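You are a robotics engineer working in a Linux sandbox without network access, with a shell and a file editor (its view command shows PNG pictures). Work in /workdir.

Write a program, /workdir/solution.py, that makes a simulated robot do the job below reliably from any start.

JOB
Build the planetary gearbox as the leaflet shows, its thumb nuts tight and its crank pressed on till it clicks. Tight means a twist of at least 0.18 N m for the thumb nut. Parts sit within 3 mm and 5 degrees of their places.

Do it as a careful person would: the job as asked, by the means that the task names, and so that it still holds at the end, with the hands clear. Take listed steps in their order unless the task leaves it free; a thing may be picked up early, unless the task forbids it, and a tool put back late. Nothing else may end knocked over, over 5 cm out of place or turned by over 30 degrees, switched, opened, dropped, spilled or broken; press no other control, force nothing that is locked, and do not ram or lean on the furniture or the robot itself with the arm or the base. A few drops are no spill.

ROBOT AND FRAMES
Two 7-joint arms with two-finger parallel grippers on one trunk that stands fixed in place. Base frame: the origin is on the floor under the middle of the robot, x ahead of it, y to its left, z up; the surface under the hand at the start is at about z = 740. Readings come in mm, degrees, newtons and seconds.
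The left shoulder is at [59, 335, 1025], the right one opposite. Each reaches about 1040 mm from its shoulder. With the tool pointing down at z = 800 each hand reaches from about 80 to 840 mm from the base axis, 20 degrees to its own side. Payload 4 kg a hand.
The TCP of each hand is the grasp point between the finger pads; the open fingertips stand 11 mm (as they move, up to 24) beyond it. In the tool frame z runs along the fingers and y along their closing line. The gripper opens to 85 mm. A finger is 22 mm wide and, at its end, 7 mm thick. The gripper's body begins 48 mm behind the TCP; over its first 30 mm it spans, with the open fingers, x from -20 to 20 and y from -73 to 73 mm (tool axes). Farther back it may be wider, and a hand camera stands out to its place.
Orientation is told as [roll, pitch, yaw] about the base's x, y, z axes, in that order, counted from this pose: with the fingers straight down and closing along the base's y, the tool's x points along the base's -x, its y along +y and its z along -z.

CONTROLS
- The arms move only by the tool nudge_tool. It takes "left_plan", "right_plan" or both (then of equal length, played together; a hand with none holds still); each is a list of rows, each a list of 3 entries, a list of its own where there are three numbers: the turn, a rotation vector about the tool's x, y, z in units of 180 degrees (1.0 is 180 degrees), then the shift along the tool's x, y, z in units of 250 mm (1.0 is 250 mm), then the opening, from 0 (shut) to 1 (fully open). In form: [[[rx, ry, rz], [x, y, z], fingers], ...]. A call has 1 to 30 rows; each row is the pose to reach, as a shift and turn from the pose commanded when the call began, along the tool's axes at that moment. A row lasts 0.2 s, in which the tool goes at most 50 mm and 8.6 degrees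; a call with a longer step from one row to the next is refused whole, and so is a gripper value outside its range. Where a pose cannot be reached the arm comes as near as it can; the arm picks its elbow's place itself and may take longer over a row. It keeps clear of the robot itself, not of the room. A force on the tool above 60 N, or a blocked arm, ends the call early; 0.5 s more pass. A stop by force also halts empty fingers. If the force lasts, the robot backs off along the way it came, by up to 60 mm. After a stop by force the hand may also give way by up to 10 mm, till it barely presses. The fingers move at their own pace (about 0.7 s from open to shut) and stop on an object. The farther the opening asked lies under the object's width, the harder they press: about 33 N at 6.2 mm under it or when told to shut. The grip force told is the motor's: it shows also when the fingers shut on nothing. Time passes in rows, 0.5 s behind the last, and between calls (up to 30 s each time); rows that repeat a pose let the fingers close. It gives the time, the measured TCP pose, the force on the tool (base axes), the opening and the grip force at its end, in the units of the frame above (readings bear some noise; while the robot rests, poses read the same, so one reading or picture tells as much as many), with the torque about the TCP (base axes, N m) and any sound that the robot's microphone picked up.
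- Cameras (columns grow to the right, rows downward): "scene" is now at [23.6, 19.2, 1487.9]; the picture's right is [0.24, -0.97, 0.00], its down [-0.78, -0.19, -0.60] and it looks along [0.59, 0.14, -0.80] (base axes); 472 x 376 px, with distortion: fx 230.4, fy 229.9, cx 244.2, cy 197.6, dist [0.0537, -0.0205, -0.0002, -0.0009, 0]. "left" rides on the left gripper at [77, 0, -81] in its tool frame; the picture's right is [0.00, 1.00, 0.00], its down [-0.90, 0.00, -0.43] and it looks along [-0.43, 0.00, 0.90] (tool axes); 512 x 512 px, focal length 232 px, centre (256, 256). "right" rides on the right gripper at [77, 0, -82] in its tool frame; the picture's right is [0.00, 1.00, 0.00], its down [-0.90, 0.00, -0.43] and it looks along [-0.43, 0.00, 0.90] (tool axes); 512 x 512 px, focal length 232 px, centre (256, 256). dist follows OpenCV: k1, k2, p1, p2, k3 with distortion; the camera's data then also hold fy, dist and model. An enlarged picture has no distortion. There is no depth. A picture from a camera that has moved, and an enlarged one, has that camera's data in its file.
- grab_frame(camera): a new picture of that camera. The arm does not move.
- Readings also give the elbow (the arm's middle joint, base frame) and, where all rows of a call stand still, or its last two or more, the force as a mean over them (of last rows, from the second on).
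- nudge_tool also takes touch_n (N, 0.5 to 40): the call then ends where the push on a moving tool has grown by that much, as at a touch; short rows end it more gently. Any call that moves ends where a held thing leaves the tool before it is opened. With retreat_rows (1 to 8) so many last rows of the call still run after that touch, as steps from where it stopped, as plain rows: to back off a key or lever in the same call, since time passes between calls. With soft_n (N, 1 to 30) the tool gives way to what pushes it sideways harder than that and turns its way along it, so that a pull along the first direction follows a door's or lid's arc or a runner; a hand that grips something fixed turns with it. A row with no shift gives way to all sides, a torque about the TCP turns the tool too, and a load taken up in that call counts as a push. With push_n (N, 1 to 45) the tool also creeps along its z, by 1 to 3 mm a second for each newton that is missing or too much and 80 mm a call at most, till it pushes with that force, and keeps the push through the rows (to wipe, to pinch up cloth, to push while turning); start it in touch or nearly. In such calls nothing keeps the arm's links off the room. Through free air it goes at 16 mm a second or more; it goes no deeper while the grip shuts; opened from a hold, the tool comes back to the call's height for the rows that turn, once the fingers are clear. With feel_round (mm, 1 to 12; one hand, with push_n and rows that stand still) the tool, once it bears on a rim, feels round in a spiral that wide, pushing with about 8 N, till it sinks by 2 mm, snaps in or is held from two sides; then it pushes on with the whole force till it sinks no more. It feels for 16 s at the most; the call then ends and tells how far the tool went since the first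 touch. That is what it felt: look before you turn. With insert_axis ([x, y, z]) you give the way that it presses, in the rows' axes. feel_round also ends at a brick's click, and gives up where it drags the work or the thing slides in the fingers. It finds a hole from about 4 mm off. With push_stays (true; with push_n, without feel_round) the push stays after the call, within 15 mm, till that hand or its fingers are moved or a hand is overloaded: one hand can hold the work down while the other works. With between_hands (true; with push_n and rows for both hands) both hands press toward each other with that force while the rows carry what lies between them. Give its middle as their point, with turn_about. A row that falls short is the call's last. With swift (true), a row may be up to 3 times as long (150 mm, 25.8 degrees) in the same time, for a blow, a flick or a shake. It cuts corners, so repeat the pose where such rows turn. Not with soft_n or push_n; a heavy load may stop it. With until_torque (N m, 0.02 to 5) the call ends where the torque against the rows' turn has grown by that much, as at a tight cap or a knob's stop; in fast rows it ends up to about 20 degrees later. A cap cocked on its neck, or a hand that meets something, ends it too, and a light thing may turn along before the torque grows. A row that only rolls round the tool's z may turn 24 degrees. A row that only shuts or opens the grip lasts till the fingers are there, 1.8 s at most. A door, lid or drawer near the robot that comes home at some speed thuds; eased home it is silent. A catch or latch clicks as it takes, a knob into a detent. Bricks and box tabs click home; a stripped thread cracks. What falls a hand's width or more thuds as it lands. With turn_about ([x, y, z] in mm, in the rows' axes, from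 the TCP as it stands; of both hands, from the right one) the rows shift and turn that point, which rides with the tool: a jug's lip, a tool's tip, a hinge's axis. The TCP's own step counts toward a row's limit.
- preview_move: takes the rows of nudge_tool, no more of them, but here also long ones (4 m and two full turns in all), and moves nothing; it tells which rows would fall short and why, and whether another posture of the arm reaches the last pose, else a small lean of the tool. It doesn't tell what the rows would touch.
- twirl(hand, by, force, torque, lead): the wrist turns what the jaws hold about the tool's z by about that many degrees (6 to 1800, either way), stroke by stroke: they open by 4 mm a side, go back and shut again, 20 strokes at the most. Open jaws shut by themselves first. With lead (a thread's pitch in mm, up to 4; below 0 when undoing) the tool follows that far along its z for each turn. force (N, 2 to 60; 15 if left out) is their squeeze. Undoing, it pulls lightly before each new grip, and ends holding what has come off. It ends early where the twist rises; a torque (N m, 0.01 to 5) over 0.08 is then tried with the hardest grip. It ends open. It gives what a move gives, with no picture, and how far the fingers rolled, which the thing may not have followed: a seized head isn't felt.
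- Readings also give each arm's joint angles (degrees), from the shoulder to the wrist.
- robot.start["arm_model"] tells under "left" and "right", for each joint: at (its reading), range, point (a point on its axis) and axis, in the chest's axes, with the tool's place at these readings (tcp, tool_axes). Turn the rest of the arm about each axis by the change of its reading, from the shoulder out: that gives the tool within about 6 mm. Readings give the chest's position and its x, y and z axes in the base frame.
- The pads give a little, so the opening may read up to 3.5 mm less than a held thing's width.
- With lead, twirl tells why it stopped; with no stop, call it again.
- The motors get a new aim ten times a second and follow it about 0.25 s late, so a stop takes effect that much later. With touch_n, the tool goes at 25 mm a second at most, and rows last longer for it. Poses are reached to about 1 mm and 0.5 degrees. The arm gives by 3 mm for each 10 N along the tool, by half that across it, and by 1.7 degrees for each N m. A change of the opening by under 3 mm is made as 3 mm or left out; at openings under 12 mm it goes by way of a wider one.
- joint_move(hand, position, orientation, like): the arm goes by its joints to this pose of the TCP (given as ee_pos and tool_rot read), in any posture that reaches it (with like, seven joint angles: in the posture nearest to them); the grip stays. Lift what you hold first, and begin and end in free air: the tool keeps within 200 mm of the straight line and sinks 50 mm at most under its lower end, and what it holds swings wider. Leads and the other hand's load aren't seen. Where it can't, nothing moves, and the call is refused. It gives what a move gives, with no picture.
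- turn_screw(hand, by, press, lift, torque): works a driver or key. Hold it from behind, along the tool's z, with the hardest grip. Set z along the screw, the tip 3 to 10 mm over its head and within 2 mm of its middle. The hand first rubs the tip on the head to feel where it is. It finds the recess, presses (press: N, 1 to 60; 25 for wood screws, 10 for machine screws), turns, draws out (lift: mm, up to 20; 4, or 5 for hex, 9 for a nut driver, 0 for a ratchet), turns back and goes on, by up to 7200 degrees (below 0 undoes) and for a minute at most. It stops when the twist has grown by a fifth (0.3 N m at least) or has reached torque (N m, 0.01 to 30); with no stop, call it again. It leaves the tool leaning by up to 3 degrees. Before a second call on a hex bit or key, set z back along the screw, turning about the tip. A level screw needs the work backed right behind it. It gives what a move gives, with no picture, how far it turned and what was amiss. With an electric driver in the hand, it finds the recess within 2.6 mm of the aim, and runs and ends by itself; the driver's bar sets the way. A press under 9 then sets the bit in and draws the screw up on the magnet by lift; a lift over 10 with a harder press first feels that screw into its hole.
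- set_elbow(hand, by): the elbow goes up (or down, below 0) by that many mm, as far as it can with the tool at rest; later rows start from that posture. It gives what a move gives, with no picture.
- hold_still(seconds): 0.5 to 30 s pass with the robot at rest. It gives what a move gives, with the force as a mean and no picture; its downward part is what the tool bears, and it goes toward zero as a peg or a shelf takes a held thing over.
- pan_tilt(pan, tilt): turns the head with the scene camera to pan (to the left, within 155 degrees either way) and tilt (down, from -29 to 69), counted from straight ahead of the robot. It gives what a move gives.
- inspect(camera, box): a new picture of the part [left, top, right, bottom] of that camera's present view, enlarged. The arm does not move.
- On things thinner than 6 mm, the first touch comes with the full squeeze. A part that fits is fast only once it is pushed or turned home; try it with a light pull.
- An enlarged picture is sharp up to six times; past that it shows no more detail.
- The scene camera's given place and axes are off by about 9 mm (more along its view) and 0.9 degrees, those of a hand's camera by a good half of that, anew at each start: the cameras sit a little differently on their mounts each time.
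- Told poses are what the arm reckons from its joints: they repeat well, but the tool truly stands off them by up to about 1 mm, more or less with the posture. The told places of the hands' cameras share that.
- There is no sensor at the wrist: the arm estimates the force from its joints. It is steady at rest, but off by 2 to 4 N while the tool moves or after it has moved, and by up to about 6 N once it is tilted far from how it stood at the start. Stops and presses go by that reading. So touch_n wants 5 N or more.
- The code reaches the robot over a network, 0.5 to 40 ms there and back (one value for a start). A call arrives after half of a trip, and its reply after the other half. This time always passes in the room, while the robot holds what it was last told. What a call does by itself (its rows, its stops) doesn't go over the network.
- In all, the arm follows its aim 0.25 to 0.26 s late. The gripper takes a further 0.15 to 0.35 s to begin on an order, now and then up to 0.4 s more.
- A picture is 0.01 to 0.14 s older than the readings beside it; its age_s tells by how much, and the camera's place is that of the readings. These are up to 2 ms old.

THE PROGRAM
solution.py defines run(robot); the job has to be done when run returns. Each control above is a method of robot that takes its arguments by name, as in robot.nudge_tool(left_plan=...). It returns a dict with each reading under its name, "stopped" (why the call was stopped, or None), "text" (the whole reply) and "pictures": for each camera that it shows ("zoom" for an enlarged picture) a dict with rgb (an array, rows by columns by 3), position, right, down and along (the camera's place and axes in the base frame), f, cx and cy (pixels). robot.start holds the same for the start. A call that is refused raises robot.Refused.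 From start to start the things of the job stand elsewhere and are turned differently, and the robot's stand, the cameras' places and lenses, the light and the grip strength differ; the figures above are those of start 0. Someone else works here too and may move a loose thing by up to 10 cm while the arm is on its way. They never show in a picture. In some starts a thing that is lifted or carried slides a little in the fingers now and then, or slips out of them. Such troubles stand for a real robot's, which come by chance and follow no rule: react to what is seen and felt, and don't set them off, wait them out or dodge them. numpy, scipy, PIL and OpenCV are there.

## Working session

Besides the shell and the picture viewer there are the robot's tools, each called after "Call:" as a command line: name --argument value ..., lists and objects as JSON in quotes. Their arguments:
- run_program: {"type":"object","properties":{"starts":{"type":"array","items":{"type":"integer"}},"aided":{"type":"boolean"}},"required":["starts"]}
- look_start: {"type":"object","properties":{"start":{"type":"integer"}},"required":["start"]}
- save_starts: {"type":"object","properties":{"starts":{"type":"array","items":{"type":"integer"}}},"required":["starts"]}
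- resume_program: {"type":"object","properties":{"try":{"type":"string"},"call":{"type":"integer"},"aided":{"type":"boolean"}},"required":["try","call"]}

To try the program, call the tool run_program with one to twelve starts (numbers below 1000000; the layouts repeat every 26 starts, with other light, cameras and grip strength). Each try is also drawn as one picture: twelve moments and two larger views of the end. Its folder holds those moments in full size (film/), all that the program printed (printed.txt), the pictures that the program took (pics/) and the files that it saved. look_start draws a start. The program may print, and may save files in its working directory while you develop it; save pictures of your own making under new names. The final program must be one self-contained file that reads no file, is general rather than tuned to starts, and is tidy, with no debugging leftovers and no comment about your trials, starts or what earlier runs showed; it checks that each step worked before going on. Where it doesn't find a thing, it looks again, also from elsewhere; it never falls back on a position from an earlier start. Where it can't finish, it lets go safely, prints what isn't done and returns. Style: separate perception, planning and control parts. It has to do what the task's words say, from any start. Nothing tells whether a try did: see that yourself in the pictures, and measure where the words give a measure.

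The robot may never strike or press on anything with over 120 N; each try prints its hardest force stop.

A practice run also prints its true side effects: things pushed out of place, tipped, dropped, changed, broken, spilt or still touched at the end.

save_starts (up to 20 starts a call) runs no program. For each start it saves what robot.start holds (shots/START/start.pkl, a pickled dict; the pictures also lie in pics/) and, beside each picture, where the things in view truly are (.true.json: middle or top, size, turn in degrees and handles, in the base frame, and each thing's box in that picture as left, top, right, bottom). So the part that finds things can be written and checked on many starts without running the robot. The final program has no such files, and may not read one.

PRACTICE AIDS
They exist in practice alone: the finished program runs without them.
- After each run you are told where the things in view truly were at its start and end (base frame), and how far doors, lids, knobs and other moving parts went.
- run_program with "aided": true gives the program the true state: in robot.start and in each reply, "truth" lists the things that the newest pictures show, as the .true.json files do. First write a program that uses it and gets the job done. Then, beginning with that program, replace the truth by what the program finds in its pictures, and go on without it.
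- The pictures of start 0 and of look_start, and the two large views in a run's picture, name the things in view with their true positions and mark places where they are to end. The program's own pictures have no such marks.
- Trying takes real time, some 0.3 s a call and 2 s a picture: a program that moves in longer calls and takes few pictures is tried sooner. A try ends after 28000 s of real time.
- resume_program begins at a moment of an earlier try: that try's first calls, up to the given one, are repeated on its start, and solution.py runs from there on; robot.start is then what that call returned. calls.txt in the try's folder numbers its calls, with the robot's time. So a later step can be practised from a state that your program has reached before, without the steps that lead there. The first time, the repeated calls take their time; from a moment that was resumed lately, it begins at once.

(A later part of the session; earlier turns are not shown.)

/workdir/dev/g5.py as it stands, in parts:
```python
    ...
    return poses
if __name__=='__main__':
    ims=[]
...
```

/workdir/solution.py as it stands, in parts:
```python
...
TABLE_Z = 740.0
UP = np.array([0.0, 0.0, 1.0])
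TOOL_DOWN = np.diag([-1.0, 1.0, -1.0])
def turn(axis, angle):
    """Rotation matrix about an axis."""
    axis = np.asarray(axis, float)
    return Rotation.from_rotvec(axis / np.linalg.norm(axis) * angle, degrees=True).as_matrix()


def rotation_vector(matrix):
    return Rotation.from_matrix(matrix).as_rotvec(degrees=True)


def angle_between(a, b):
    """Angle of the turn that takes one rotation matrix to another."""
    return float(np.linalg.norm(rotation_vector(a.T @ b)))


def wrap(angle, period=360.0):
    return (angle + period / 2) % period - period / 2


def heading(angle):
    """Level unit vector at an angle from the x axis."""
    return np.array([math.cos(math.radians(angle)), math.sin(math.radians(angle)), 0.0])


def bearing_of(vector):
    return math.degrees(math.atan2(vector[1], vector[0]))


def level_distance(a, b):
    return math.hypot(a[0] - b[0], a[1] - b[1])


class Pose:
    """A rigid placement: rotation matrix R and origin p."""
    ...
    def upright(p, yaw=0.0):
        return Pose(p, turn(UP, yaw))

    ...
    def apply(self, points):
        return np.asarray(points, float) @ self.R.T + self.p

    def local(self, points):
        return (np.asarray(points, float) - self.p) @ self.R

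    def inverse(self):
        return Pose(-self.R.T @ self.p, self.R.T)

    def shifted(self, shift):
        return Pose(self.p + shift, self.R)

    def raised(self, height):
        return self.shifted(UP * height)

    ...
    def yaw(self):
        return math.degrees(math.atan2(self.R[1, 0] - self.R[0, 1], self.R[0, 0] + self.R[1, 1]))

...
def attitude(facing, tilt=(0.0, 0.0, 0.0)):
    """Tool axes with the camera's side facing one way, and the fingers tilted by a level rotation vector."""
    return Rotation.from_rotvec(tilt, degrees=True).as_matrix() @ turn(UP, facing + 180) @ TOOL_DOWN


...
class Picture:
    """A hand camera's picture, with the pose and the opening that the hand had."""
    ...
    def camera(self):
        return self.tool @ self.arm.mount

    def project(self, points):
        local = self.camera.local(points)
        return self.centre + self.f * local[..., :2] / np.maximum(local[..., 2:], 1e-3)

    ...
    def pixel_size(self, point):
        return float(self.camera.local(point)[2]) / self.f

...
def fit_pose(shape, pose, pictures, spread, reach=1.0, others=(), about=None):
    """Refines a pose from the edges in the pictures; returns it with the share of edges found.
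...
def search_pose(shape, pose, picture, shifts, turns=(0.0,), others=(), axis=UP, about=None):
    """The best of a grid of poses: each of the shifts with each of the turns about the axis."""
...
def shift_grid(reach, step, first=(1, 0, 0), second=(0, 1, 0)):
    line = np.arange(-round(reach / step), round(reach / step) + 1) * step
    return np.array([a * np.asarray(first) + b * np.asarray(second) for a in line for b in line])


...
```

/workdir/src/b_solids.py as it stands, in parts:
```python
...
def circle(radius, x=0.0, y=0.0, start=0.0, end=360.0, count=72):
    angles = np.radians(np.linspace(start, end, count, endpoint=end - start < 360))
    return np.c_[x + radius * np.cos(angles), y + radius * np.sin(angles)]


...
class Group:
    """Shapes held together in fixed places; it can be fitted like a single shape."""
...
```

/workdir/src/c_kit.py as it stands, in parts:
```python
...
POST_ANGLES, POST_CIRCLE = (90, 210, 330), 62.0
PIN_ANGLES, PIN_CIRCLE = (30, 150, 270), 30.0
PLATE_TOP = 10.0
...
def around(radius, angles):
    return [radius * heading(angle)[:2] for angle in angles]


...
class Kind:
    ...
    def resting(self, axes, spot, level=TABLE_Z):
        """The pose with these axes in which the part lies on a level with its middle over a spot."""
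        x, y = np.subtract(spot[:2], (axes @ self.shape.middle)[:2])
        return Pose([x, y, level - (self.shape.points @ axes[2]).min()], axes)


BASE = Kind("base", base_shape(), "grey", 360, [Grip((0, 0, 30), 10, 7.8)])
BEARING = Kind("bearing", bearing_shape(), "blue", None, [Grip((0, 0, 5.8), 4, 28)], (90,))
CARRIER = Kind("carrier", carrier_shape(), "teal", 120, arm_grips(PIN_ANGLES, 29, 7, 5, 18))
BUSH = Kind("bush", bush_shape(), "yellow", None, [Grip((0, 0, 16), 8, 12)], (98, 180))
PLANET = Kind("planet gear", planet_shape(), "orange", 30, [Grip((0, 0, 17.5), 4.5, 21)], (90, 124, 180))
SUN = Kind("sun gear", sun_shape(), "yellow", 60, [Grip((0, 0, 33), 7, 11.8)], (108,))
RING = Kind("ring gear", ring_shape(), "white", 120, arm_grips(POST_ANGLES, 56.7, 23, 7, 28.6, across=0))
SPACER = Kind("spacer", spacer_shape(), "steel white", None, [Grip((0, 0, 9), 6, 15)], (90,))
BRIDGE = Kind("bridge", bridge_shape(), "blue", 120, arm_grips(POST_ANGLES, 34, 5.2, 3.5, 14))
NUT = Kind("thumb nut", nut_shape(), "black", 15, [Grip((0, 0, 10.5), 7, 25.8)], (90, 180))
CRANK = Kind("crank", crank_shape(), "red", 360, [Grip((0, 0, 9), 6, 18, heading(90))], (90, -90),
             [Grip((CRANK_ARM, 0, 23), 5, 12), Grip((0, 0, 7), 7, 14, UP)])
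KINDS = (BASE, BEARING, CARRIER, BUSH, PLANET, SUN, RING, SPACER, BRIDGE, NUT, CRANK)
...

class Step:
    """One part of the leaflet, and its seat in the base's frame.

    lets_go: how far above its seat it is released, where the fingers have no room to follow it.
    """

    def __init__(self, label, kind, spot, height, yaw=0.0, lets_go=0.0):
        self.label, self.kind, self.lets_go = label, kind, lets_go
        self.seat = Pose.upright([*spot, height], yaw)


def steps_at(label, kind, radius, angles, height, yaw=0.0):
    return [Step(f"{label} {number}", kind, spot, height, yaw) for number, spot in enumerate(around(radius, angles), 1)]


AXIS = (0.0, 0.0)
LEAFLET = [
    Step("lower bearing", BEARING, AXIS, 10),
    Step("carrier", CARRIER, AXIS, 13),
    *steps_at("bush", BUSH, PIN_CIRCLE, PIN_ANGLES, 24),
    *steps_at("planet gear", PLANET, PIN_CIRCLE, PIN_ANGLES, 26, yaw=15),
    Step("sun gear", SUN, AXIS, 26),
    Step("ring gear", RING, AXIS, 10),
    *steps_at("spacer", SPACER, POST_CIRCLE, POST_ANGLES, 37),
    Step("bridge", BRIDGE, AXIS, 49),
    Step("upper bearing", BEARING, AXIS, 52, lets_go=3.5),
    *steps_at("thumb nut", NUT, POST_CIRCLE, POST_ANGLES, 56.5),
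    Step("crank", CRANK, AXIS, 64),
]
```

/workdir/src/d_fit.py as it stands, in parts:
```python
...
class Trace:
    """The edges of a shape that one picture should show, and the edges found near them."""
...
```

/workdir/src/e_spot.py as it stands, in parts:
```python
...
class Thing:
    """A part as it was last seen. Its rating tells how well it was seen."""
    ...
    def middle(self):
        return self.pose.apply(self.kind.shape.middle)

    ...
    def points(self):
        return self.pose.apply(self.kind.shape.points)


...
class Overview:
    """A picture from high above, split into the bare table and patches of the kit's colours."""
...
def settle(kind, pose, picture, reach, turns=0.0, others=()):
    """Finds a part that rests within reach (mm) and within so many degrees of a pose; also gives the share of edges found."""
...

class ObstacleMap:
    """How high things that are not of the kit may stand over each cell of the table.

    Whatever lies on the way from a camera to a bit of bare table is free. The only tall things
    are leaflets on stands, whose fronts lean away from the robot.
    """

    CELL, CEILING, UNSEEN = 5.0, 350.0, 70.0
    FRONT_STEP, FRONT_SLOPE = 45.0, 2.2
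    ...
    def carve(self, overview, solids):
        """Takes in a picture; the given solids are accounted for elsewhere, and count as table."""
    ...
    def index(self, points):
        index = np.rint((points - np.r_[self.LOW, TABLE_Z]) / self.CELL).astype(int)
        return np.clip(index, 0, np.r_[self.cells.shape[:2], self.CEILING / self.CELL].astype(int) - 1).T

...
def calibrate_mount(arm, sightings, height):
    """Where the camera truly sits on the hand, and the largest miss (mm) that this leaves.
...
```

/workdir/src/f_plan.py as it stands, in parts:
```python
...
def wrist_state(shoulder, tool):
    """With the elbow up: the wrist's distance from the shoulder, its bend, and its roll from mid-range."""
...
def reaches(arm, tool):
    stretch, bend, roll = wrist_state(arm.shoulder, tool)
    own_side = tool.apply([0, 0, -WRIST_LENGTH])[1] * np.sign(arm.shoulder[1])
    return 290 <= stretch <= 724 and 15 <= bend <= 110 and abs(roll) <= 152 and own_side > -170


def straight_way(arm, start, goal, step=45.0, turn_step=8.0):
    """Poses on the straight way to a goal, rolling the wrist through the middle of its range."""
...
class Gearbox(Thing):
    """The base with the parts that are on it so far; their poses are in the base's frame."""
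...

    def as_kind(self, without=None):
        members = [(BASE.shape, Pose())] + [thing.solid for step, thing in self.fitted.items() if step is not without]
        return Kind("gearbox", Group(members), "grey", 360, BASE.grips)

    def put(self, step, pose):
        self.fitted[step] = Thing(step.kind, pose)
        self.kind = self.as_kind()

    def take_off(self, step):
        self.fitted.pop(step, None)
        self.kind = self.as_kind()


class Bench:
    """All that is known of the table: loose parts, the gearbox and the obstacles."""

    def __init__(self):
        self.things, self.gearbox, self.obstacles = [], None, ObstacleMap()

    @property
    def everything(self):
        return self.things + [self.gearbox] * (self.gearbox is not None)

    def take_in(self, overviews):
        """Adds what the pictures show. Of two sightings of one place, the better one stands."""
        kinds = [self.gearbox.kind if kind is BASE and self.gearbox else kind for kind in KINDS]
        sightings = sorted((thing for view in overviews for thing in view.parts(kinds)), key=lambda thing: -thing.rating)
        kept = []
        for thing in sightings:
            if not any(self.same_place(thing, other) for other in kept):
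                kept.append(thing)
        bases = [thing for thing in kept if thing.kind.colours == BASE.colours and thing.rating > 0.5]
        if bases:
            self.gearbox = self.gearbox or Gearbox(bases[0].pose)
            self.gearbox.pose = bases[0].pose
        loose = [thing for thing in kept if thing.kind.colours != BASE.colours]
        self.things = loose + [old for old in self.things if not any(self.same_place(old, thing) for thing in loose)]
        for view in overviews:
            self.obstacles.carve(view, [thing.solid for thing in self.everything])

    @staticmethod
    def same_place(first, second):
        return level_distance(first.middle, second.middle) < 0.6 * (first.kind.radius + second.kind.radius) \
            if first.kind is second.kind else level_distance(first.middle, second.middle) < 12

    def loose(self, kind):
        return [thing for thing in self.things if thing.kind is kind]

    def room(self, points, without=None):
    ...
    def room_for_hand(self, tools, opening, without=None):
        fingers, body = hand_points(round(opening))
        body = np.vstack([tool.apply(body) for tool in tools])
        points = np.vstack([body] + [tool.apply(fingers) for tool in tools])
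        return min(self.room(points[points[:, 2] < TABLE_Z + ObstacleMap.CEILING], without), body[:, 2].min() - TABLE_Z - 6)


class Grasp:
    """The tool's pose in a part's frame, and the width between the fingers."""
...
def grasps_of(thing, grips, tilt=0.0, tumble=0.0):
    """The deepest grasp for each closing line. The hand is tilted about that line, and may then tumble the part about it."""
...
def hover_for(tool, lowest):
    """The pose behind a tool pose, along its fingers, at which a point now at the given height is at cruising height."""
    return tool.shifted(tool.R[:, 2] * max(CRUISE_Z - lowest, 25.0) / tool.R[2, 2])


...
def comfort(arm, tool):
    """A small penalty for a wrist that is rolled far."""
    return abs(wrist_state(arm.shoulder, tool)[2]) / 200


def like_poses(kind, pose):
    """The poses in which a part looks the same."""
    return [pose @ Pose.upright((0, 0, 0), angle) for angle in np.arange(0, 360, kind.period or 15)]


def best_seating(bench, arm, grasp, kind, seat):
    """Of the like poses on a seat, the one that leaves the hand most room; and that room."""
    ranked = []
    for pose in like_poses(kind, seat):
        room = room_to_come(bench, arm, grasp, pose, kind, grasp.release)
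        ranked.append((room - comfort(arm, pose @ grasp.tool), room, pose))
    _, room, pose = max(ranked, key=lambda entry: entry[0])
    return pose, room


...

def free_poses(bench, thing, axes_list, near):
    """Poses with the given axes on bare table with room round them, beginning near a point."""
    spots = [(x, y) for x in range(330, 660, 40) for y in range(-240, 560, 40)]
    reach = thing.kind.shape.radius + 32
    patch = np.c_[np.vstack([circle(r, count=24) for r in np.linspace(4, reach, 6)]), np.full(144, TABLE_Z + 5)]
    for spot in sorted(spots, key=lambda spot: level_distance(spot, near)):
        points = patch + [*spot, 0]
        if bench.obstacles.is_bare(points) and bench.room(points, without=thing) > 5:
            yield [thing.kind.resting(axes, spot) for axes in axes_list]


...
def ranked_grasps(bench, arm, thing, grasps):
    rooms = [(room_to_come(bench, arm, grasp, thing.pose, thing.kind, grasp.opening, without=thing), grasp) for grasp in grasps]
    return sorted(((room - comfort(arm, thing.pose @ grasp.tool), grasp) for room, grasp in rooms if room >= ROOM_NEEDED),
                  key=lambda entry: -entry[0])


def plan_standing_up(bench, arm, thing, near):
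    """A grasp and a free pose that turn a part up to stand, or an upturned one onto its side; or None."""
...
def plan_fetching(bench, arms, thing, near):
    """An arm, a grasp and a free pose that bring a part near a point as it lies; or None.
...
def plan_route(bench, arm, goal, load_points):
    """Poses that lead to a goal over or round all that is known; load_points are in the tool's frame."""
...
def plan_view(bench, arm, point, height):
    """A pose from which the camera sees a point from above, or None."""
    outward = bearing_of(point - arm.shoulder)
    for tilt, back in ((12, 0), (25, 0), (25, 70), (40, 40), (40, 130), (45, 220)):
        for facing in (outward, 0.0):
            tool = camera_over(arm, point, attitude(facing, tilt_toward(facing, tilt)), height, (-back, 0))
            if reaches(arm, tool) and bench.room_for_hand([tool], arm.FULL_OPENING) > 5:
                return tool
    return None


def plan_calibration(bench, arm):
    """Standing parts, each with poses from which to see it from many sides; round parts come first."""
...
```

```bash
cd /workdir; cat > src/g_control.py <<'E'


# ======================================================================================
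# Control: one arm with its gripper and its camera
# ======================================================================================

class Setback(Exception):
    """Something did not go as planned, and can be tried again. The place tells where to look."""

    def __init__(self, message, place=None):
        super().__init__(message)
        self.place = place


class Arm:
    FULL_OPENING = 85.0
    ELBOW_UP = [0, 20, 0, 90, 0, 70, 0]

    def __init__(self, robot, side):
        self.robot, self.side = robot, side
        start = robot.start
        mounting, hinge = np.asarray(start["arm_model"][side]["point"])[:2]
        self.shoulder = start["chest position"] + np.r_[mounting[:2], hinge[2]] @ np.asarray(start["chest axes"])
        self.read(start)
        self.opening, self.load = self.width, None
        self.lens = start["pictures"][side]
        axes = np.array([self.lens["right"], self.lens["down"], self.lens["along"]], float).T
        self.mount = self.pose.inverse() @ Pose(self.lens["position"], Rotation.from_matrix(axes).as_matrix())
        aside = 50 * np.sign(self.shoulder[1])
        self.rest = Pose(self.shoulder + 340 * heading(aside), attitude(aside))

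    def read(self, reply):
        turned = Rotation.from_euler("xyz", reply[self.side + "_tool_rot"], degrees=True).as_matrix()
        self.pose = Pose(reply[self.side + "_ee_pos"], turned @ TOOL_DOWN)
        self.width = float(reply[self.side + "_width"])
        self.reply = reply
        return reply

    def follow(self, poses, **options):
        """Goes through the poses, one a row; returns why it was stopped, or None."""
        for first in range(0, len(poses), 30):
            here = self.pose.inverse()
            fingers = min(self.opening / self.FULL_OPENING, 1.0)
            rows = [[(rotation_vector(step.R) / 180).tolist(), (step.p / 250).tolist(), fingers]
                    for step in (here @ pose for pose in poses[first:first + 30])]
            if self.read(self.robot.nudge_tool(**{self.side + "_plan": rows}, **options))["stopped"]:
                return self.reply["stopped"]
        return None

    def move(self, *goals, step=45.0, **options):
        way = [self.pose]
        for goal in goals:
            way += straight_way(self, way[-1], goal, step)
        return self.follow(way[1:], **options)

    def feel_toward(self, goal, force=8.0):
        """Moves slowly, and ends at a touch."""
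        return self.move(goal, step=4.0, touch_n=force)

    def is_at(self, pose, distance=6.0, angle=2.5):
        return np.linalg.norm(self.pose.p - pose.p) < distance and angle_between(self.pose.R, pose.R) < angle

    def set_fingers(self, opening):
        self.opening = opening
        self.follow([self.pose] * 2)

    def unwind(self, pose):
        """Goes by the joints to a pose, in the posture with the elbow up and the wrist in mid-range."""
        angles = Rotation.from_matrix(pose.R @ TOOL_DOWN).as_euler("xyz", degrees=True)
        self.read(self.robot.joint_move(hand=self.side, position=pose.p.tolist(), orientation=angles.tolist(), like=self.ELBOW_UP))

    @property
    def whole_view(self):
        return Picture(self.lens, self, self.pose, self.width)

    def picture(self, centre, side):
        """An enlarged picture of a square of the camera's view."""
        size = self.whole_view.size
        side = round(np.clip(side, size[0] / 6 + 1, size[0]))
        left, top = np.clip(np.round(centre - side / 2), 0, size - side).astype(int).tolist()
        reply = self.robot.inspect(camera=self.side, box=[left, top, left + side, top + side])
        return Picture(reply["pictures"]["zoom"], self, self.pose, self.width)

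    def picture_of(self, points, margin):
        """An enlarged picture that holds the points, with a margin in mm."""
        view = self.whole_view
        pixels = np.clip(view.project(points), 0, view.size)
        low, high = pixels.min(0), pixels.max(0)
        return self.picture((low + high) / 2, (high - low).max() + 2 * margin / view.pixel_size(points.mean(0)))

    def overview(self, point):
        """A wide picture of the table round a point, kept above the fingers as far as may be."""
        return Overview(self.picture(self.whole_view.project(point) - [0, 63], 300))
E
cat > src/h_job.py <<'E'


# ======================================================================================
# The job
# ======================================================================================

STATIONS = ((420, -210), (720, -210), (570, -50), (420, 130), (720, 130), (570, 290), (720, 450), (420, 450))
FURTHER_STATIONS = ((330, -60), (570, -340), (800, -100), (790, 290), (570, 570), (330, 300))
STAGING = np.array([410.0, 60.0])


class Unfinished(Exception):
    """The job cannot go on."""


class Builder:
    def __init__(self, robot):
        self.robot = robot
        self.left, self.right = self.arms = Arm(robot, "left"), Arm(robot, "right")
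        self.bench = Bench()
        self.working = self.left

    # ---- getting about ----

    def travel(self, arm, goal):
        """Takes a hand to a goal at cruising height, with the other arm out of the way."""
        if arm is not self.working:
            self.travel(self.working, self.working.rest)
            self.working = arm
        load = arm.load.points[::7] if arm.load else []
        stopped = arm.follow(plan_route(self.bench, arm, goal, load))
        self.check_hold(arm)
        if stopped:
            raise Setback(f"the {arm.side} arm was stopped on its way: {stopped}")
        if not arm.is_at(goal, 1.5, 0.8):
            arm.move(goal)
        if not arm.is_at(goal):
            arm.move(arm.pose.raised(max(TABLE_Z + 230 - arm.pose.p[2], 0)))
            arm.unwind(arm.rest)
            raise Setback(f"the {arm.side} arm fell short of its goal")

    def check_hold(self, arm):
        if arm.load and arm.width < arm.held_width - 4:
            load, arm.load = arm.load, None
            raise Setback(f"the {load.kind.name} slipped out of the fingers", arm.pose.p)

    # ---- looking ----

    def look_over(self, spots, height=370.0):
        """Wide pictures from above the spots, each by the arm that is nearer."""
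        views = []
        for spot in spots:
            point = np.array([spot[0], spot[1], TABLE_Z])
            for arm in sorted(self.arms, key=lambda arm: level_distance(point, arm.shoulder)):
                tool = plan_view(self.bench, arm, point, height)
                if tool:
                    arm.opening = arm.FULL_OPENING
                    self.travel(arm, tool)
                    views.append(arm.overview(point))
                    break
        return views

    def calibrate(self, arm):
        for thing, tools in itertools.islice(plan_calibration(self.bench, arm), 4):
            sightings, told = [], arm.mount
            for tool in tools:
                self.travel(arm, tool)
                picture = arm.picture_of(thing.points, 16)
                pose, _ = settle(thing.kind, thing.pose, picture, 14, turns=4)
                pose, support = fit_pose(thing.kind.shape, pose, [picture], (2, 2, 8, 0, 0, 3 if thing.kind.period else 0))
                if support > 0.6:
                    sightings.append((arm.pose, picture.camera.local(pose.apply(UP * thing.kind.height))))
            if len(sightings) >= 6:
                mount, miss = calibrate_mount(arm, sightings, TABLE_Z + thing.kind.height)
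                if miss < 0.6:
                    arm.mount = mount
                    return
        raise Unfinished(f"the {arm.side} camera could not be checked against a part")

    def survey(self):
        for arm in self.arms:
            arm.unwind(arm.rest)
        views = self.look_over(STATIONS)
        self.bench.take_in(views)
        for arm in (self.left, self.right):
            self.calibrate(arm)
        self.bench = Bench()
        self.bench.take_in(views)
        if self.bench.gearbox is None:
            self.bench.take_in(self.look_over(FURTHER_STATIONS))
        if self.bench.gearbox is None:
            raise Unfinished("the base was not found")

    def locate(self, arm, thing):
        """Sees closely where a loose part is."""
        others = [other.solid for other in self.bench.everything
                  if other is not thing and level_distance(other.middle, thing.middle) < other.kind.radius + thing.kind.radius + 40]
        pose, support = settle(thing.kind, thing.pose, arm.picture_of(thing.points, 7), 5, 8, others)
        if support < 0.55:
            self.bench.things.remove(thing)
            raise Setback(f"the {thing.kind.name} is not where it was", thing.middle)
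        thing.pose, thing.rating = pose, 1.0

    def locate_load(self, arm):
        """Sees how the held part sits in the fingers."""
        load = arm.load
        expected = arm.pose @ load.pose
        picture = arm.picture_of(expected.apply(load.kind.shape.points), 5)
        pose, support = fit_held(load.kind, expected, picture)
        if support < 0.55:
            raise Setback(f"the {load.kind.name} is not seen in the fingers")
        load.pose = arm.pose.inverse() @ pose

    def locate_gearbox(self, arm, others=()):
        gearbox = self.bench.gearbox
        picture = arm.picture_of(gearbox.points[gearbox.points[:, 2] > TABLE_Z + PLATE_TOP + 1], 20)
        if arm.load:
            others = [*others, (arm.load.kind.shape, arm.pose @ arm.load.pose)]
        if not gearbox.refit(picture, others):
            raise Setback("the gearbox is not where it was", gearbox.middle)
        return picture

    # ---- handling ----

    def take(self, arm, thing, grasp):
        arm.opening = grasp.opening
        self.travel(arm, hover_for(thing.pose @ grasp.tool, thing.points[:, 2].min()))
        self.locate(arm, thing)
        tool = thing.pose @ grasp.tool
        hover = hover_for(tool, thing.points[:, 2].min())
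        if self.bench.room_for_hand([tool], grasp.opening, without=thing) < 0.5:
            raise Setback(f"there is no room to take the {thing.kind.name} this way")
        short = tool.shifted(-8 * tool.R[:, 2])
        if arm.move(tool.shifted(-0.75 * np.linalg.norm(hover.p - tool.p) * tool.R[:, 2]), short, step=10.0, touch_n=8) \
                or arm.feel_toward(tool):
            arm.move(hover)
            raise Setback(f"the fingers met something at the {thing.kind.name}", thing.middle)
        arm.set_fingers(0.0)
        if not -4 < arm.width - grasp.width < 2.5:
            arm.set_fingers(grasp.opening)
            arm.move(hover)
            self.bench.things.remove(thing)
            raise Setback(f"the fingers missed the {thing.kind.name}", thing.middle)
        held = arm.pose.inverse() @ thing.pose
        held.p[1] = grasp.tool.inverse().p[1]
        arm.load, arm.held_width = Thing(thing.kind, held), arm.width
        self.bench.things.remove(thing)
        arm.move(hover, step=25.0)
        self.check_hold(arm)

    def let_go(self, arm, opening, hover):
        arm.load = None
        arm.set_fingers(opening)
        arm.move(arm.pose.shifted(arm.pose.R[:, 2] * ((hover.p - arm.pose.p) @ arm.pose.R[:, 2])), step=25.0)

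    def set_down(self, arm, pose):
        """Puts the held part on the table."""
        load = arm.load
        tool = pose @ load.pose.inverse()
        hover = hover_for(tool, TABLE_Z)
        self.travel(arm, hover)
        if not arm.move(tool.shifted(-10 * tool.R[:, 2]), step=10.0, touch_n=8):
            arm.feel_toward(tool.raised(-3), 6)
        self.check_hold(arm)
        released = arm.pose @ load.pose
        self.let_go(arm, arm.held_width + 12, hover)
        self.bench.things.append(Thing(load.kind, load.kind.resting(pose.R, released.apply(load.kind.shape.middle))))

    def make_ready(self, step):
        """A part for the step, and a grasp with which the left hand can take it and seat it."""
        bench = self.bench
        seat = bench.gearbox.seat_for(step)
        for _ in range(6):
            things = sorted(bench.loose(step.kind), key=lambda thing: -thing.rating)
            if not things:
                raise Setback(f"no {step.kind.name} is in sight")
            things = things[:sum(later.kind is step.kind for later in LEAFLET[LEAFLET.index(step):])]
            things.sort(key=lambda thing: level_distance(thing.middle, self.left.shoulder))
            for thing in things:
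                grasp = plan_direct(bench, self.left, thing, seat)
                if grasp:
                    return thing, grasp
            for thing in things:
                standing_up = thing.pose.lean > 10 and plan_standing_up(bench, self.left, thing, STAGING)
                plan = (self.left, *standing_up) if standing_up else plan_fetching(bench, self.arms, thing, STAGING)
                if plan:
                    arm, grasp, pose = plan
                    self.take(arm, thing, grasp)
                    self.set_down(arm, pose)
                    break
            else:
                raise Setback(f"there is no way to take the {step.kind.name}", things[0].middle)
        raise Setback(f"the {step.kind.name} could not be made ready")

    # ---- the steps ----

    def lower_onto_seat(self, step, grasp):
        """Brings the held part down on its seat; returns the pose that it has there and the hand's hover."""
        arm, gearbox = self.left, self.bench.gearbox
        actual = Grasp(arm.load.pose.inverse(), grasp.width)
        pose, _ = best_seating(self.bench, arm, actual, step, gearbox.seat_for(step))
        self.travel(arm, hover_for(pose @ actual.tool, pose.p[2]))
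        self.locate_load(arm)
        self.locate_gearbox(arm)
        held = arm.pose @ arm.load.pose
        pose = nearest_like(step.kind, gearbox.seat_for(step), held.yaw)
        tool = pose @ arm.load.pose.inverse()
        hover = hover_for(tool, pose.p[2])
        entry = gearbox.pose.p[2] + step.entry - pose.p[2]
        stopped = arm.move(tool.raised(min(entry + 10, hover.p[2] - tool.p[2] - 2)), tool.raised(entry + 3), step=10.0, touch_n=8)
        if not stopped:
            arm.feel_toward(tool.raised(-2.5 if not step.lets_go else step.lets_go))
        self.check_hold(arm)
        return tool, hover

    def fit(self, step):
        arm, gearbox = self.left, self.bench.gearbox
        thing, grasp = self.make_ready(step)
        self.take(arm, thing, grasp)
        tool, hover = self.lower_onto_seat(step, grasp)
        above = arm.pose.p[2] - tool.p[2]
        print(step.label, "above", round(above, 2), "lateral", (arm.pose.p - tool.p)[:2].round(2))
        pose = gearbox.pose.inverse() @ tool @ arm.load.pose
        if step.kind is NUT:
            self.tighten(arm)
        self.let_go(arm, grasp.release, hover)
        picture = self.locate_gearbox(arm, [(step.kind.shape, gearbox.pose @ pose)])
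        seen, support = fit_pose(step.kind.shape, gearbox.pose @ pose, [picture], (0.3, 0.3, 3, 1, 1, 5 if step.kind.period else 0), 2.0, [gearbox.solid])
        seen = gearbox.pose.inverse() @ seen
        print("   seen", (seen.p - pose.p).round(2), round(wrap(seen.yaw - pose.yaw), 1), round(seen.lean, 1), round(support, 2))
        gearbox.put(step, Pose.upright(pose.p, seen.yaw))

    def tighten(self, arm):
        for _ in range(3):
            arm.read(self.robot.twirl(hand=arm.side, by=1800, lead=1.0, torque=0.3))
            print(arm.reply["text"][:700])
            if arm.reply["stopped"]:
                break

    def build(self):
        self.survey()
        for step in LEAFLET:
            for attempt in range(3):
                try:
                    self.fit(step)
                    break
                except Setback as setback:
                    print(f"{step.label}: {setback}")
                    if self.left.load or self.right.load:
                        raise Unfinished("holding")
                    self.bench.take_in(self.look_over([setback.place] if setback.place is not None else STATIONS, 300))
            else:
                raise Unfinished(step.label)


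def run(robot):
    builder = Builder(robot)
    try:
        builder.build()
    except Unfinished as reason:
        print(f"Not done: {reason}")
E
python3 - <<'E'
s=open('/workdir/src/f_plan.py').read()
s=s.replace('''    def take_off(self, step):
        self.fitted.pop(step, None)
        self.kind = self.as_kind()
''','''    def take_off(self, step):
        self.fitted.pop(step, None)
        self.kind = self.as_kind()

    def turn_of(self, kind):
        """How far the carrier or the sun stands turned from how the leaflet shows it."""
        return next((wrap(thing.pose.yaw, kind.period) for thing in self.fitted.values() if thing.kind is kind), 0.0)

    def seat_for(self, step):
        """Where a step's part belongs, as the carrier and the gears stand now."""
        seat, carrier = step.seat, self.turn_of(CARRIER)
        if step.kind in (BUSH, PLANET):
            seat = Pose.upright(turn(UP, carrier) @ seat.p, seat.yaw - 2 * carrier)
        elif step.kind is SUN:
            strays = [wrap(thing.pose.yaw - fitted.seat.yaw + 2 * carrier, PLANET.period)
                      for fitted, thing in self.fitted.items() if thing.kind is PLANET]
            seat = Pose.upright(seat.p, 4 * carrier - np.mean(strays))
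        elif step.kind is CRANK:
            seat = Pose.upright(seat.p, self.turn_of(SUN))
        return self.pose @ seat

    def refit(self, picture, others):
        """Sees where the gearbox stands and how its carrier and sun are turned; False if it isn't there."""
        shape = self.kind.shape
        pose, _ = search_pose(shape, self.pose, picture, shift_grid(4, 0.8), (-1.5, 0, 1.5), others)
        pose, support = fit_pose(shape, pose, [picture], (2, 2, 1, 0.15, 0.15, 2), 1.2, others, about=UP * 40)
        if support < 0.55:
            return False
        self.pose = Pose.upright(pose.apply(UP * 40) - UP * 40, pose.yaw)
        for kinds in ((CARRIER, BUSH, PLANET), (SUN,)):
            turning = [thing for thing in self.fitted.values() if thing.kind in kinds]
            if turning:
                still = [(BASE.shape, pose)] + [(thing.kind.shape, pose @ thing.pose) for thing in self.fitted.values() if thing not in turning]
                turned, _ = fit_pose(Group(thing.solid for thing in turning), pose, [picture], (0, 0, 0, 0, 0, 5), 1.5,
                                     [*still, *others], about=np.zeros(3))
                for thing in turning:
                    thing.pose = Pose.upright((0, 0, 0), wrap(turned.yaw - pose.yaw)) @ thing.pose
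        self.kind = self.as_kind()
        return True
''')
s=s.replace('''        for view in overviews:
            self.obstacles.carve(view, [thing.solid for thing in self.everything])
''','''        for view in overviews:
            self.obstacles.carve(view, [thing.solid for thing in self.everything if thing.rating > 0.5])
''')
a=s.index('def best_seating'); b=s.index('def free_poses')
s=s[:a]+'''def nearest_like(kind, pose, yaw):
    """The pose in which a part looks the same and which is turned most nearly to a yaw."""
    return Pose.upright(pose.p, yaw + (wrap(pose.yaw - yaw, kind.period) if kind.period else 0))


def best_seating(bench, arm, grasp, step, seat):
    """Of the like poses on a seat, the one that leaves the hand most room; and that room."""
    ranked = []
    for pose in like_poses(step.kind, seat):
        tool = pose.raised(step.lets_go) @ grasp.tool
        if reaches(arm, tool) and reaches(arm, hover_for(tool, pose.p[2] + step.lets_go)):
            room = bench.room_for_hand([tool], grasp.release)
            ranked.append((room - comfort(arm, tool), room, pose))
    _, room, pose = max(ranked, key=lambda entry: entry[0], default=(0, -math.inf, seat))
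    return pose, room


def plan_direct(bench, arm, thing, step):
    """A grasp from straight above with which a standing part can be taken and seated, or None."""
    if thing.pose.lean > 10:
        return None
    kind, ranked, at_seat = thing.kind, [], {}
    for score, grasp in ranked_grasps(bench, arm, thing, grasps_of(thing, kind.grips)):
        alike = grasp if kind.outline_turns else round(bearing_of(grasp.tool.R[:, 1]) % (kind.period or 15))
        if alike not in at_seat:
            at_seat[alike] = best_seating(bench, arm, grasp, step, bench.gearbox.seat_for(step))[1]
        if at_seat[alike] > -5:
            ranked.append((score + 2 * at_seat[alike], grasp))
    return max(ranked, key=lambda entry: entry[0])[1] if ranked else None


'''+s[b:]
s=s.replace('''    for tilt, back in ((12, 0), (25, 0), (25, 70), (40, 40), (40, 130), (45, 220)):
        for facing in (outward, 0.0):''','''    for tilt, back in ((15, 0), (5, 0), (25, 0), (25, 70), (40, 40), (40, 130), (45, 220)):
        for facing in (0.0, outward):''')
s=s.replace('''    def as_kind(self, without=None):
        members = [(BASE.shape, Pose())] + [thing.solid for step, thing in self.fitted.items() if step is not without]''','''    def as_kind(self):
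        members = [(BASE.shape, Pose())] + [thing.solid for thing in self.fitted.values()]''')
open('/workdir/src/f_plan.py','w').write(s)
s=open('/workdir/src/h_job.py').read()
s=s.replace("        seat = bench.gearbox.seat_for(step)\n        for _ in range(6)","        for _ in range(6)").replace("plan_direct(bench, self.left, thing, seat)","plan_direct(bench, self.left, thing, step)")
open('/workdir/src/h_job.py','w').write(s)
s=open('/workdir/src/c_kit.py').read()
a=s.index('class Step:')
s=s[:a]+'''class Step:
    """One part of the leaflet, and its seat in the base's frame.

    entry: the height of its underside at which it meets the tip of its shaft, pin or post.
    lets_go: how far above its seat it is released, where the fingers have no room to follow it.
    """

    def __init__(self, label, kind, spot, height, entry, yaw=0.0, lets_go=0.0):
        self.label, self.kind, self.entry, self.lets_go = label, kind, entry, lets_go
        self.seat = Pose.upright([*spot, height], yaw)


def steps_at(kind, radius, angles, height, entry, yaw=0.0):
    return [Step(f"{kind.name} {number}", kind, spot, height, entry, yaw) for number, spot in enumerate(around(radius, angles), 1)]


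AXIS = (0.0, 0.0)
LEAFLET = [
    Step("lower bearing", BEARING, AXIS, 10, 40),
    Step("carrier", CARRIER, AXIS, 13, 40),
    *steps_at(BUSH, PIN_CIRCLE, PIN_ANGLES, 24, 48),
    *steps_at(PLANET, PIN_CIRCLE, PIN_ANGLES, 26, 48, yaw=15),
    Step("sun gear", SUN, AXIS, 26, 48),
    Step("ring gear", RING, AXIS, 10, 64),
    *steps_at(SPACER, POST_CIRCLE, POST_ANGLES, 37, 64),
    Step("bridge", BRIDGE, AXIS, 49, 75),
    Step("upper bearing", BEARING, AXIS, 52, 75, lets_go=3.5),
    *steps_at(NUT, POST_CIRCLE, POST_ANGLES, 56.5, 64),
    Step("crank", CRANK, AXIS, 64, 75),
]
'''
open('/workdir/src/c_kit.py','w').write(s)
s=open('/workdir/src/e_spot.py').read()
s=s.replace('''class ObstacleMap:''','''def fit_held(kind, pose, picture):
    """Finds a part in the fingers near the pose that it is expected in; also gives the share of edges found."""
    return fit_pose(kind.shape, pose, [picture], (0.5, 0.5, 0.3, 0.3, 0.3, 3 if kind.period else 0), 1.2)


class ObstacleMap:''')
open('/workdir/src/e_spot.py','w').write(s)
E
cat > dev/debug.py <<'E'


# ---------------- dev only ----------------
import pickle, time, traceback
np.set_printoptions(precision=2, suppress=True, linewidth=170)
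LOG=open('log.txt','w'); REC=[]
def log(*a): print(*a,file=LOG); LOG.flush()
def _pose(p): return f'{p.p.round(2)} yaw {p.yaw:.1f} lean {p.lean:.1f}'
def _wrap(obj,name,after):
    old=getattr(obj,name) if not isinstance(obj,dict) else obj[name]
    def new(*a,**k):
        r=old(*a,**k); after(r,*a,**k); return r
    if isinstance(obj,dict): obj[name]=new
    else: setattr(obj,name,new)
G=globals(); CALLS=[0]; STEP=['']
def _read(r,arm,reply):
    if reply.get('stopped') or 'sound' in reply.get('text','').lower():
        log('     stop',reply.get('stopped'),arm.pose.p,reply.get(arm.side+'_contact_force'),'w',arm.width,{k:v for k,v in reply.items() if 'sound' in k or 'heard' in k})
_wrap(Arm,'read',_read)
def _pic(p,arm,*a):
    CALLS[0]+=1; p.number=len(REC)
    g=BUILDER[0].bench.gearbox
    REC.append(dict(step=STEP[0],side=arm.side,jpg=cv2.imencode('.png',p.rgb)[1],f=p.f,centre=p.centre,tool=(p.tool.p,p.tool.R),opening=p.opening,mount=(arm.mount.p,arm.mount.R),
        load=arm.load and (arm.load.kind.name,arm.load.pose.p,arm.load.pose.R),clock=arm.reply['clock'],
        gearbox=g and (g.pose.p,g.pose.R,[(s.label,t.pose.p,t.pose.R) for s,t in g.fitted.items()]),fits=[]))
_wrap(Arm,'picture',_pic)
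def _name(shape): return next((k.name for k in KINDS if k.shape is shape),'group')
QUIET=[0]
def _fit(r,shape,pose,pics,spread,*a,**k):
    if QUIET[0]: return
    REC[pics[0].number]['fits'].append((_name(shape),r[0].p,r[0].R,r[1]))
    log(f'   fit #{pics[0].number} {_name(shape)} {_pose(r[0])} sup {r[1]:.2f} d {(r[0].p-pose.p).round(2)} {rotation_vector(r[0].R@pose.R.T).round(1)}')
_wrap(G,'fit_pose',_fit)
_ti=Bench.take_in
def take_in(self,views):
    QUIET[0]=1; _ti(self,views); QUIET[0]=0
    log('  bench:','; '.join(f'{t.kind.name} {t.middle[0]:.0f},{t.middle[1]:.0f} l{t.pose.lean:.0f} r{t.rating:.2f}' for t in sorted(self.everything,key=lambda t:t.kind.name)))
Bench.take_in=take_in
_wrap(G,'calibrate_mount',lambda r,arm,s,h: log('  cal',arm.side,len(s),r[0].p-arm.mount.p,rotation_vector(arm.mount.R.T@r[0].R),'miss',round(r[1],2)))
def _before(cls,name,f):
    old=getattr(cls,name)
    def new(*a,**k): f(*a,**k); return old(*a,**k)
    setattr(cls,name,new)
def _step(b,step): STEP[0]=step.label; log('STEP',step.label,'clock',b.left.reply['clock'],'cpu',round(time.process_time()))
_before(Builder,'fit',_step)
_before(Builder,'take',lambda b,arm,t,g: log(f'  take {arm.side} {t.kind.name} {_pose(t.pose)} tilt {180-(t.pose@g.tool).lean:.0f} wrist',np.round(wrist_state(arm.shoulder,t.pose@g.tool))))
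_before(Builder,'set_down',lambda b,arm,p: log(f'  set down {_pose(p)} wrist',np.round(wrist_state(arm.shoulder,p@arm.load.pose.inverse()))))
_wrap(Arm,'set_fingers',lambda r,arm,o: log(f'     fingers {o:.0f} -> {arm.width} at {arm.pose.p} force',arm.reply[arm.side+'_contact_force']))
BUILDER=[None]
_wrap(Builder,'__init__',lambda r,b,robot: BUILDER.__setitem__(0,b))
_print=print
def print(*a,**k):
    if 'file' not in k: _print(*a,file=LOG)
    _print(*a,**k)
_run=run
def run(robot):
    try: _run(robot)
    except Exception: print(traceback.format_exc()[-1200:])
    finally:
        pickle.dump(REC,open('rec.pkl','wb')); log('END cpu',round(time.process_time())); LOG.close()
E
cat > dev/build.py <<'E'
import sys,glob
s=''.join(open(f).read() for f in sorted(glob.glob('/workdir/src/*.py')))
for f in sys.argv[1:]: s+=open('/workdir/dev/'+f+'.py').read()
compile(s,'solution.py','exec'); open('/workdir/solution.py','w').write(s); print(len(s.splitlines()),'lines')
E
python3 dev/build.py debug
```

```text
1728 lines
```

Call:
run_program --starts '[11]'

```text
start 11: the program ran to its end; ended at 181 s after 73 calls; force stops 0; side effects: none; picture: runs/011_start11/film.png
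truly, at the start (base frame, mm): gearbox base middle [646.0, 133.0, 772.0], turned -80.0 degrees; large bearing middle [511.0, 173.0, 744.0], turned 68.0 degrees; large bearing middle [655.0, 10.0, 744.0], turned -173.0 degrees; planet carrier middle [602.0, 520.0, 758.0], turned 92.0 degrees; brass bush middle [711.0, -29.0, 751.0], turned 179.0 degrees; planet gear middle [527.0, -141.0, 750.0], turned -132.0 degrees; brass bush middle [467.0, -142.0, 751.0], turned -145.0 degrees; planet gear middle [752.0, -173.0, 750.0], turned 126.0 degrees; brass bush middle [773.0, 178.0, 751.0], turned -148.0 degrees; planet gear middle [694.0, -275.0, 750.0], turned -44.0 degrees; sun gear middle [486.0, 99.0, 764.0], turned 178.0 degrees; ring gear middle [601.0, 350.0, 754.0], turned -98.0 degrees; spacer middle [669.0, -52.0, 746.0], turned -21.0 degrees; spacer middle [460.0, 187.0, 746.0], turned 52.0 degrees; spacer middle [689.0, -213.0, 746.0], turned 63.0 degrees; top bridge middle [786.0, 330.0, 744.0], turned -70.0 degrees
truly, at the end (base frame, mm): gearbox base middle [646.0, 133.0, 772.0], turned -80.0 degrees; large bearing middle [511.0, 173.0, 744.0], turned 68.0 degrees; large bearing middle [655.0, 10.0, 744.0], turned -173.0 degrees; planet carrier middle [602.0, 520.0, 758.0], turned 92.0 degrees; brass bush middle [711.0, -29.0, 751.0], turned 179.0 degrees; planet gear middle [527.0, -141.0, 750.0], turned -132.0 degrees; brass bush middle [467.0, -142.0, 751.0], turned -145.0 degrees; planet gear middle [752.0, -173.0, 750.0], turned 126.0 degrees; brass bush middle [773.0, 178.0, 751.0], turned -148.0 degrees; planet gear middle [694.0, -275.0, 750.0], turned -44.0 degrees; sun gear middle [486.0, 99.0, 764.0], turned 178.0 degrees; ring gear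 middle [601.0, 350.0, 754.0], turned -98.0 degrees; spacer middle [669.0, -52.0, 746.0], turned -21.0 degrees; spacer middle [460.0, 187.0, 746.0], turned 52.0 degrees; spacer middle [689.0, -213.0, 746.0], turned 63.0 degrees; top bridge middle [786.0, 330.0, 744.0], turned -70.0 degrees
Not done: the base was not found
```

```bash
cd /workdir; wc -l src/*; cat > dev/rec.py <<'E'
import sys,glob,pickle
for f in sorted(glob.glob('/workdir/src/[a-f]*.py')): exec(open(f).read())
np.set_printoptions(precision=2,suppress=True,linewidth=170)
KN={k.name:k for k in KINDS}; SN={s.label:s for s in LEAFLET}
class A: pass
def rundir(r): return sorted(glob.glob(f'/workdir/runs/{r}*'))[0]
def records(r): return pickle.load(open(rundir(r)+'/rec.pkl','rb'))
def pic(d,mount=None):
    a=A(); a.mount=Pose(*(mount or d['mount'])); a.side=d['side']
    return Picture(dict(rgb=cv2.imdecode(d['jpg'],1),f=d['f'],cx=d['centre'][0]+.5,cy=d['centre'][1]+.5),a,Pose(*d['tool']),d['opening'])
def gearbox(d):
    g=Gearbox(Pose(*d['gearbox'][:2]))
    for l,p,R in d['gearbox'][2]: g.fitted[SN[l]]=Thing(SN[l].kind,Pose(p,R))
    g.kind=g.as_kind(); return g
def draw(p,solids,size=512,others=()):
    im=cv2.resize(p.rgb[:,:,::-1],(size,size),interpolation=cv2.INTER_CUBIC); s=size/512
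    for (sh,po),col in zip(solids,[(0,255,0),(255,0,255),(0,255,255)]*9):
        for u,v in (Trace(sh,po,p,others).pixels+.5)*s-.5: cv2.circle(im,(int(u*16),int(v*16)),9,col,-1,cv2.LINE_AA,4)
    return im
def sheet(ims,cols):
    while len(ims)%cols: ims.append(ims[0]*0)
    cv2.imwrite('/workdir/pics/sheet.png',np.vstack([np.hstack(ims[i:i+cols]) for i in range(0,len(ims),cols)]))
def numbers(t):
    out=[]
    for a in t.split(','):
        b=a.split('-'); out+=range(int(b[0]),int(b[-1])+1)
    return out
if __name__=='__main__':
    R=records(sys.argv[1]); ims=[]; size=int(sys.argv[4]) if len(sys.argv)>4 else 400
    for i in numbers(sys.argv[2]):
        if i>=len(R): break
        d=R[i]; last={}
        for n,p,M,s in d['fits']:
            if n!='group' or n not in last: last[n]=Pose(p,M)
        so=[(gearbox(d).kind.shape if n=='group' else KN[n].shape,po) for n,po in last.items()] if len(sys.argv)<6 else []
        im=draw(pic(d),so,size); cv2.putText(im,f"{i} {d['step']}",(4,16),0,.55,(0,255,255),1); ims.append(im)
    sheet(ims,int(sys.argv[3]) if len(sys.argv)>3 else 4)
E
cut -c1-400 runs/011_start11/log.txt | awk '!/fit #/ || NR%2==1'; python3 dev/rec.py 011 3-6 4 400
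```

```text
  121 src/a_head.py
  193 src/b_solids.py
  215 src/c_kit.py
  172 src/d_fit.py
  249 src/e_spot.py
  365 src/f_plan.py
   93 src/g_control.py
  260 src/h_job.py
 1668 total
  bench: bearing 511,169 l0 r0.72; bearing 659,6 l0 r0.70; bridge 760,333 l0 r0.90; bush 714,-33 l0 r0.80; bush 470,-143 l0 r0.72; bush 774,173 l0 r0.69; carrier 603,517 l0 r0.70; crank 816,50 l85 r0.77; planet gear 754,-174 l0 r0.79; planet gear 528,-145 l0 r0.75; planet gear 695,-277 l0 r0.72; ring gear 591,355 l0 r0.79; spacer 673,-56 l0 r0.75; spacer 460,183 l0 r0.74; spacer 690,-214 l0 r0.72;
   fit #8 thumb nut [401.34  -9.97 736.17] yaw -9.7 lean 0.0 sup 0.82 d [-0.22  0.01 -2.77] [0.  0.  0.7]
   fit #9 thumb nut [400.13 -11.38 736.15] yaw -9.9 lean 0.0 sup 0.72 d [-1.32  1.21 -2.46] [0.  0.  0.5]
   fit #10 thumb nut [399.75  -9.63 735.3 ] yaw -9.7 lean 0.0 sup 0.76 d [ 0.73  0.71 -3.72] [0.  0.  3.5]
   fit #11 thumb nut [399.96  -7.76 736.76] yaw -9.8 lean 0.0 sup 0.78 d [-0.09  0.6  -1.54] [ 0.   0.  -0.1]
   fit #12 thumb nut [400.24  -5.98 736.22] yaw -9.8 lean 0.0 sup 0.73 d [ 1.22  0.56 -2.09] [0. 0. 0.]
   fit #13 thumb nut [403.52  -9.3  735.39] yaw -9.8 lean 0.0 sup 0.76 d [-0.96 -0.02 -3.32] [0.  0.  0.6]
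   fit #14 thumb nut [405.03  -8.69 736.2 ] yaw -9.8 lean 0.0 sup 0.69 d [-0.47 -1.32 -2.14] [0.  0.  0.1]
  cal left 7 [-0.66 -0.37 -4.12] [ 0.01 -0.63  0.55] miss 0.18
   fit #15 planet gear [ 530.54 -138.81  740.37] yaw -12.6 lean 0.0 sup 0.45 d [-0.69  0.36  0.09] [0.  0.  0.7]
   fit #16 planet gear [ 526.73 -139.54  740.36] yaw -13.2 lean 0.0 sup 0.44 d [-1.7  -0.37  0.09] [0. 0. 4.]
   fit #17 planet gear [ 530.95 -139.49  740.91] yaw -12.6 lean 0.0 sup 0.61 d [-0.29 -0.32  0.63] [0.  0.  0.7]
   fit #18 planet gear [ 525.01 -144.83  740.49] yaw -12.6 lean 0.0 sup 0.44 d [-0.62 -0.06  0.21] [0.  0.  0.7]
   fit #19 planet gear [ 527.84 -142.09  740.44] yaw -13.4 lean 0.0 sup 0.42 d [-0.59 -0.12  0.16] [ 0.   0.  -0.1]
   fit #20 planet gear [ 521.58 -139.7   740.61] yaw -12.6 lean 0.0 sup 0.48 d [-1.25 -0.53  0.34] [0.  0.  0.7]
   fit #21 planet gear [ 524.74 -141.26  740.54] yaw -13.0 lean 0.0 sup 0.38 d [-0.9   0.7   0.26] [0.  0.  0.3]
  cal right 7 [-4.64  3.81  5.48] [-0.02 -0.86 -0.37] miss 0.13
  bench: bearing 510,172 l0 r0.73; bearing 655,10 l0 r0.70; bridge 759,335 l0 r0.91; bush 711,-30 l0 r0.84; bush 773,177 l0 r0.70; bush 466,-141 l0 r0.70; carrier 603,519 l0 r0.73; crank 814,52 l85 r0.74; planet gear 751,-172 l0 r0.76; planet gear 527,-141 l0 r0.73; planet gear 692,-274 l0 r0.71; ring gear 590,358 l0 r0.79; spacer 669,-52 l0 r0.75; spacer 460,187 l0 r0.75; spacer 688,-212 l0 r0.71
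  bench: bearing 510,173 l0 r0.58; bearing 655,10 l0 r0.70; bridge 759,335 l0 r0.91; bush 773,177 l0 r0.81; bush 709,-29 l0 r0.67; bush 466,-141 l0 r0.66; bush 561,-493 l106 r0.39; carrier 602,519 l0 r0.79; crank 815,49 l87 r0.85; planet gear 528,-143 l0 r0.75; planet gear 693,-274 l0 r0.75; planet gear 752,-171 l0 r0.73; ring gear 590,358 l0 r0.79; spacer 459,187 l0 r0.74; spacer 688,-212 l0 r0.7
Not done: the base was not found
END cpu 84
```

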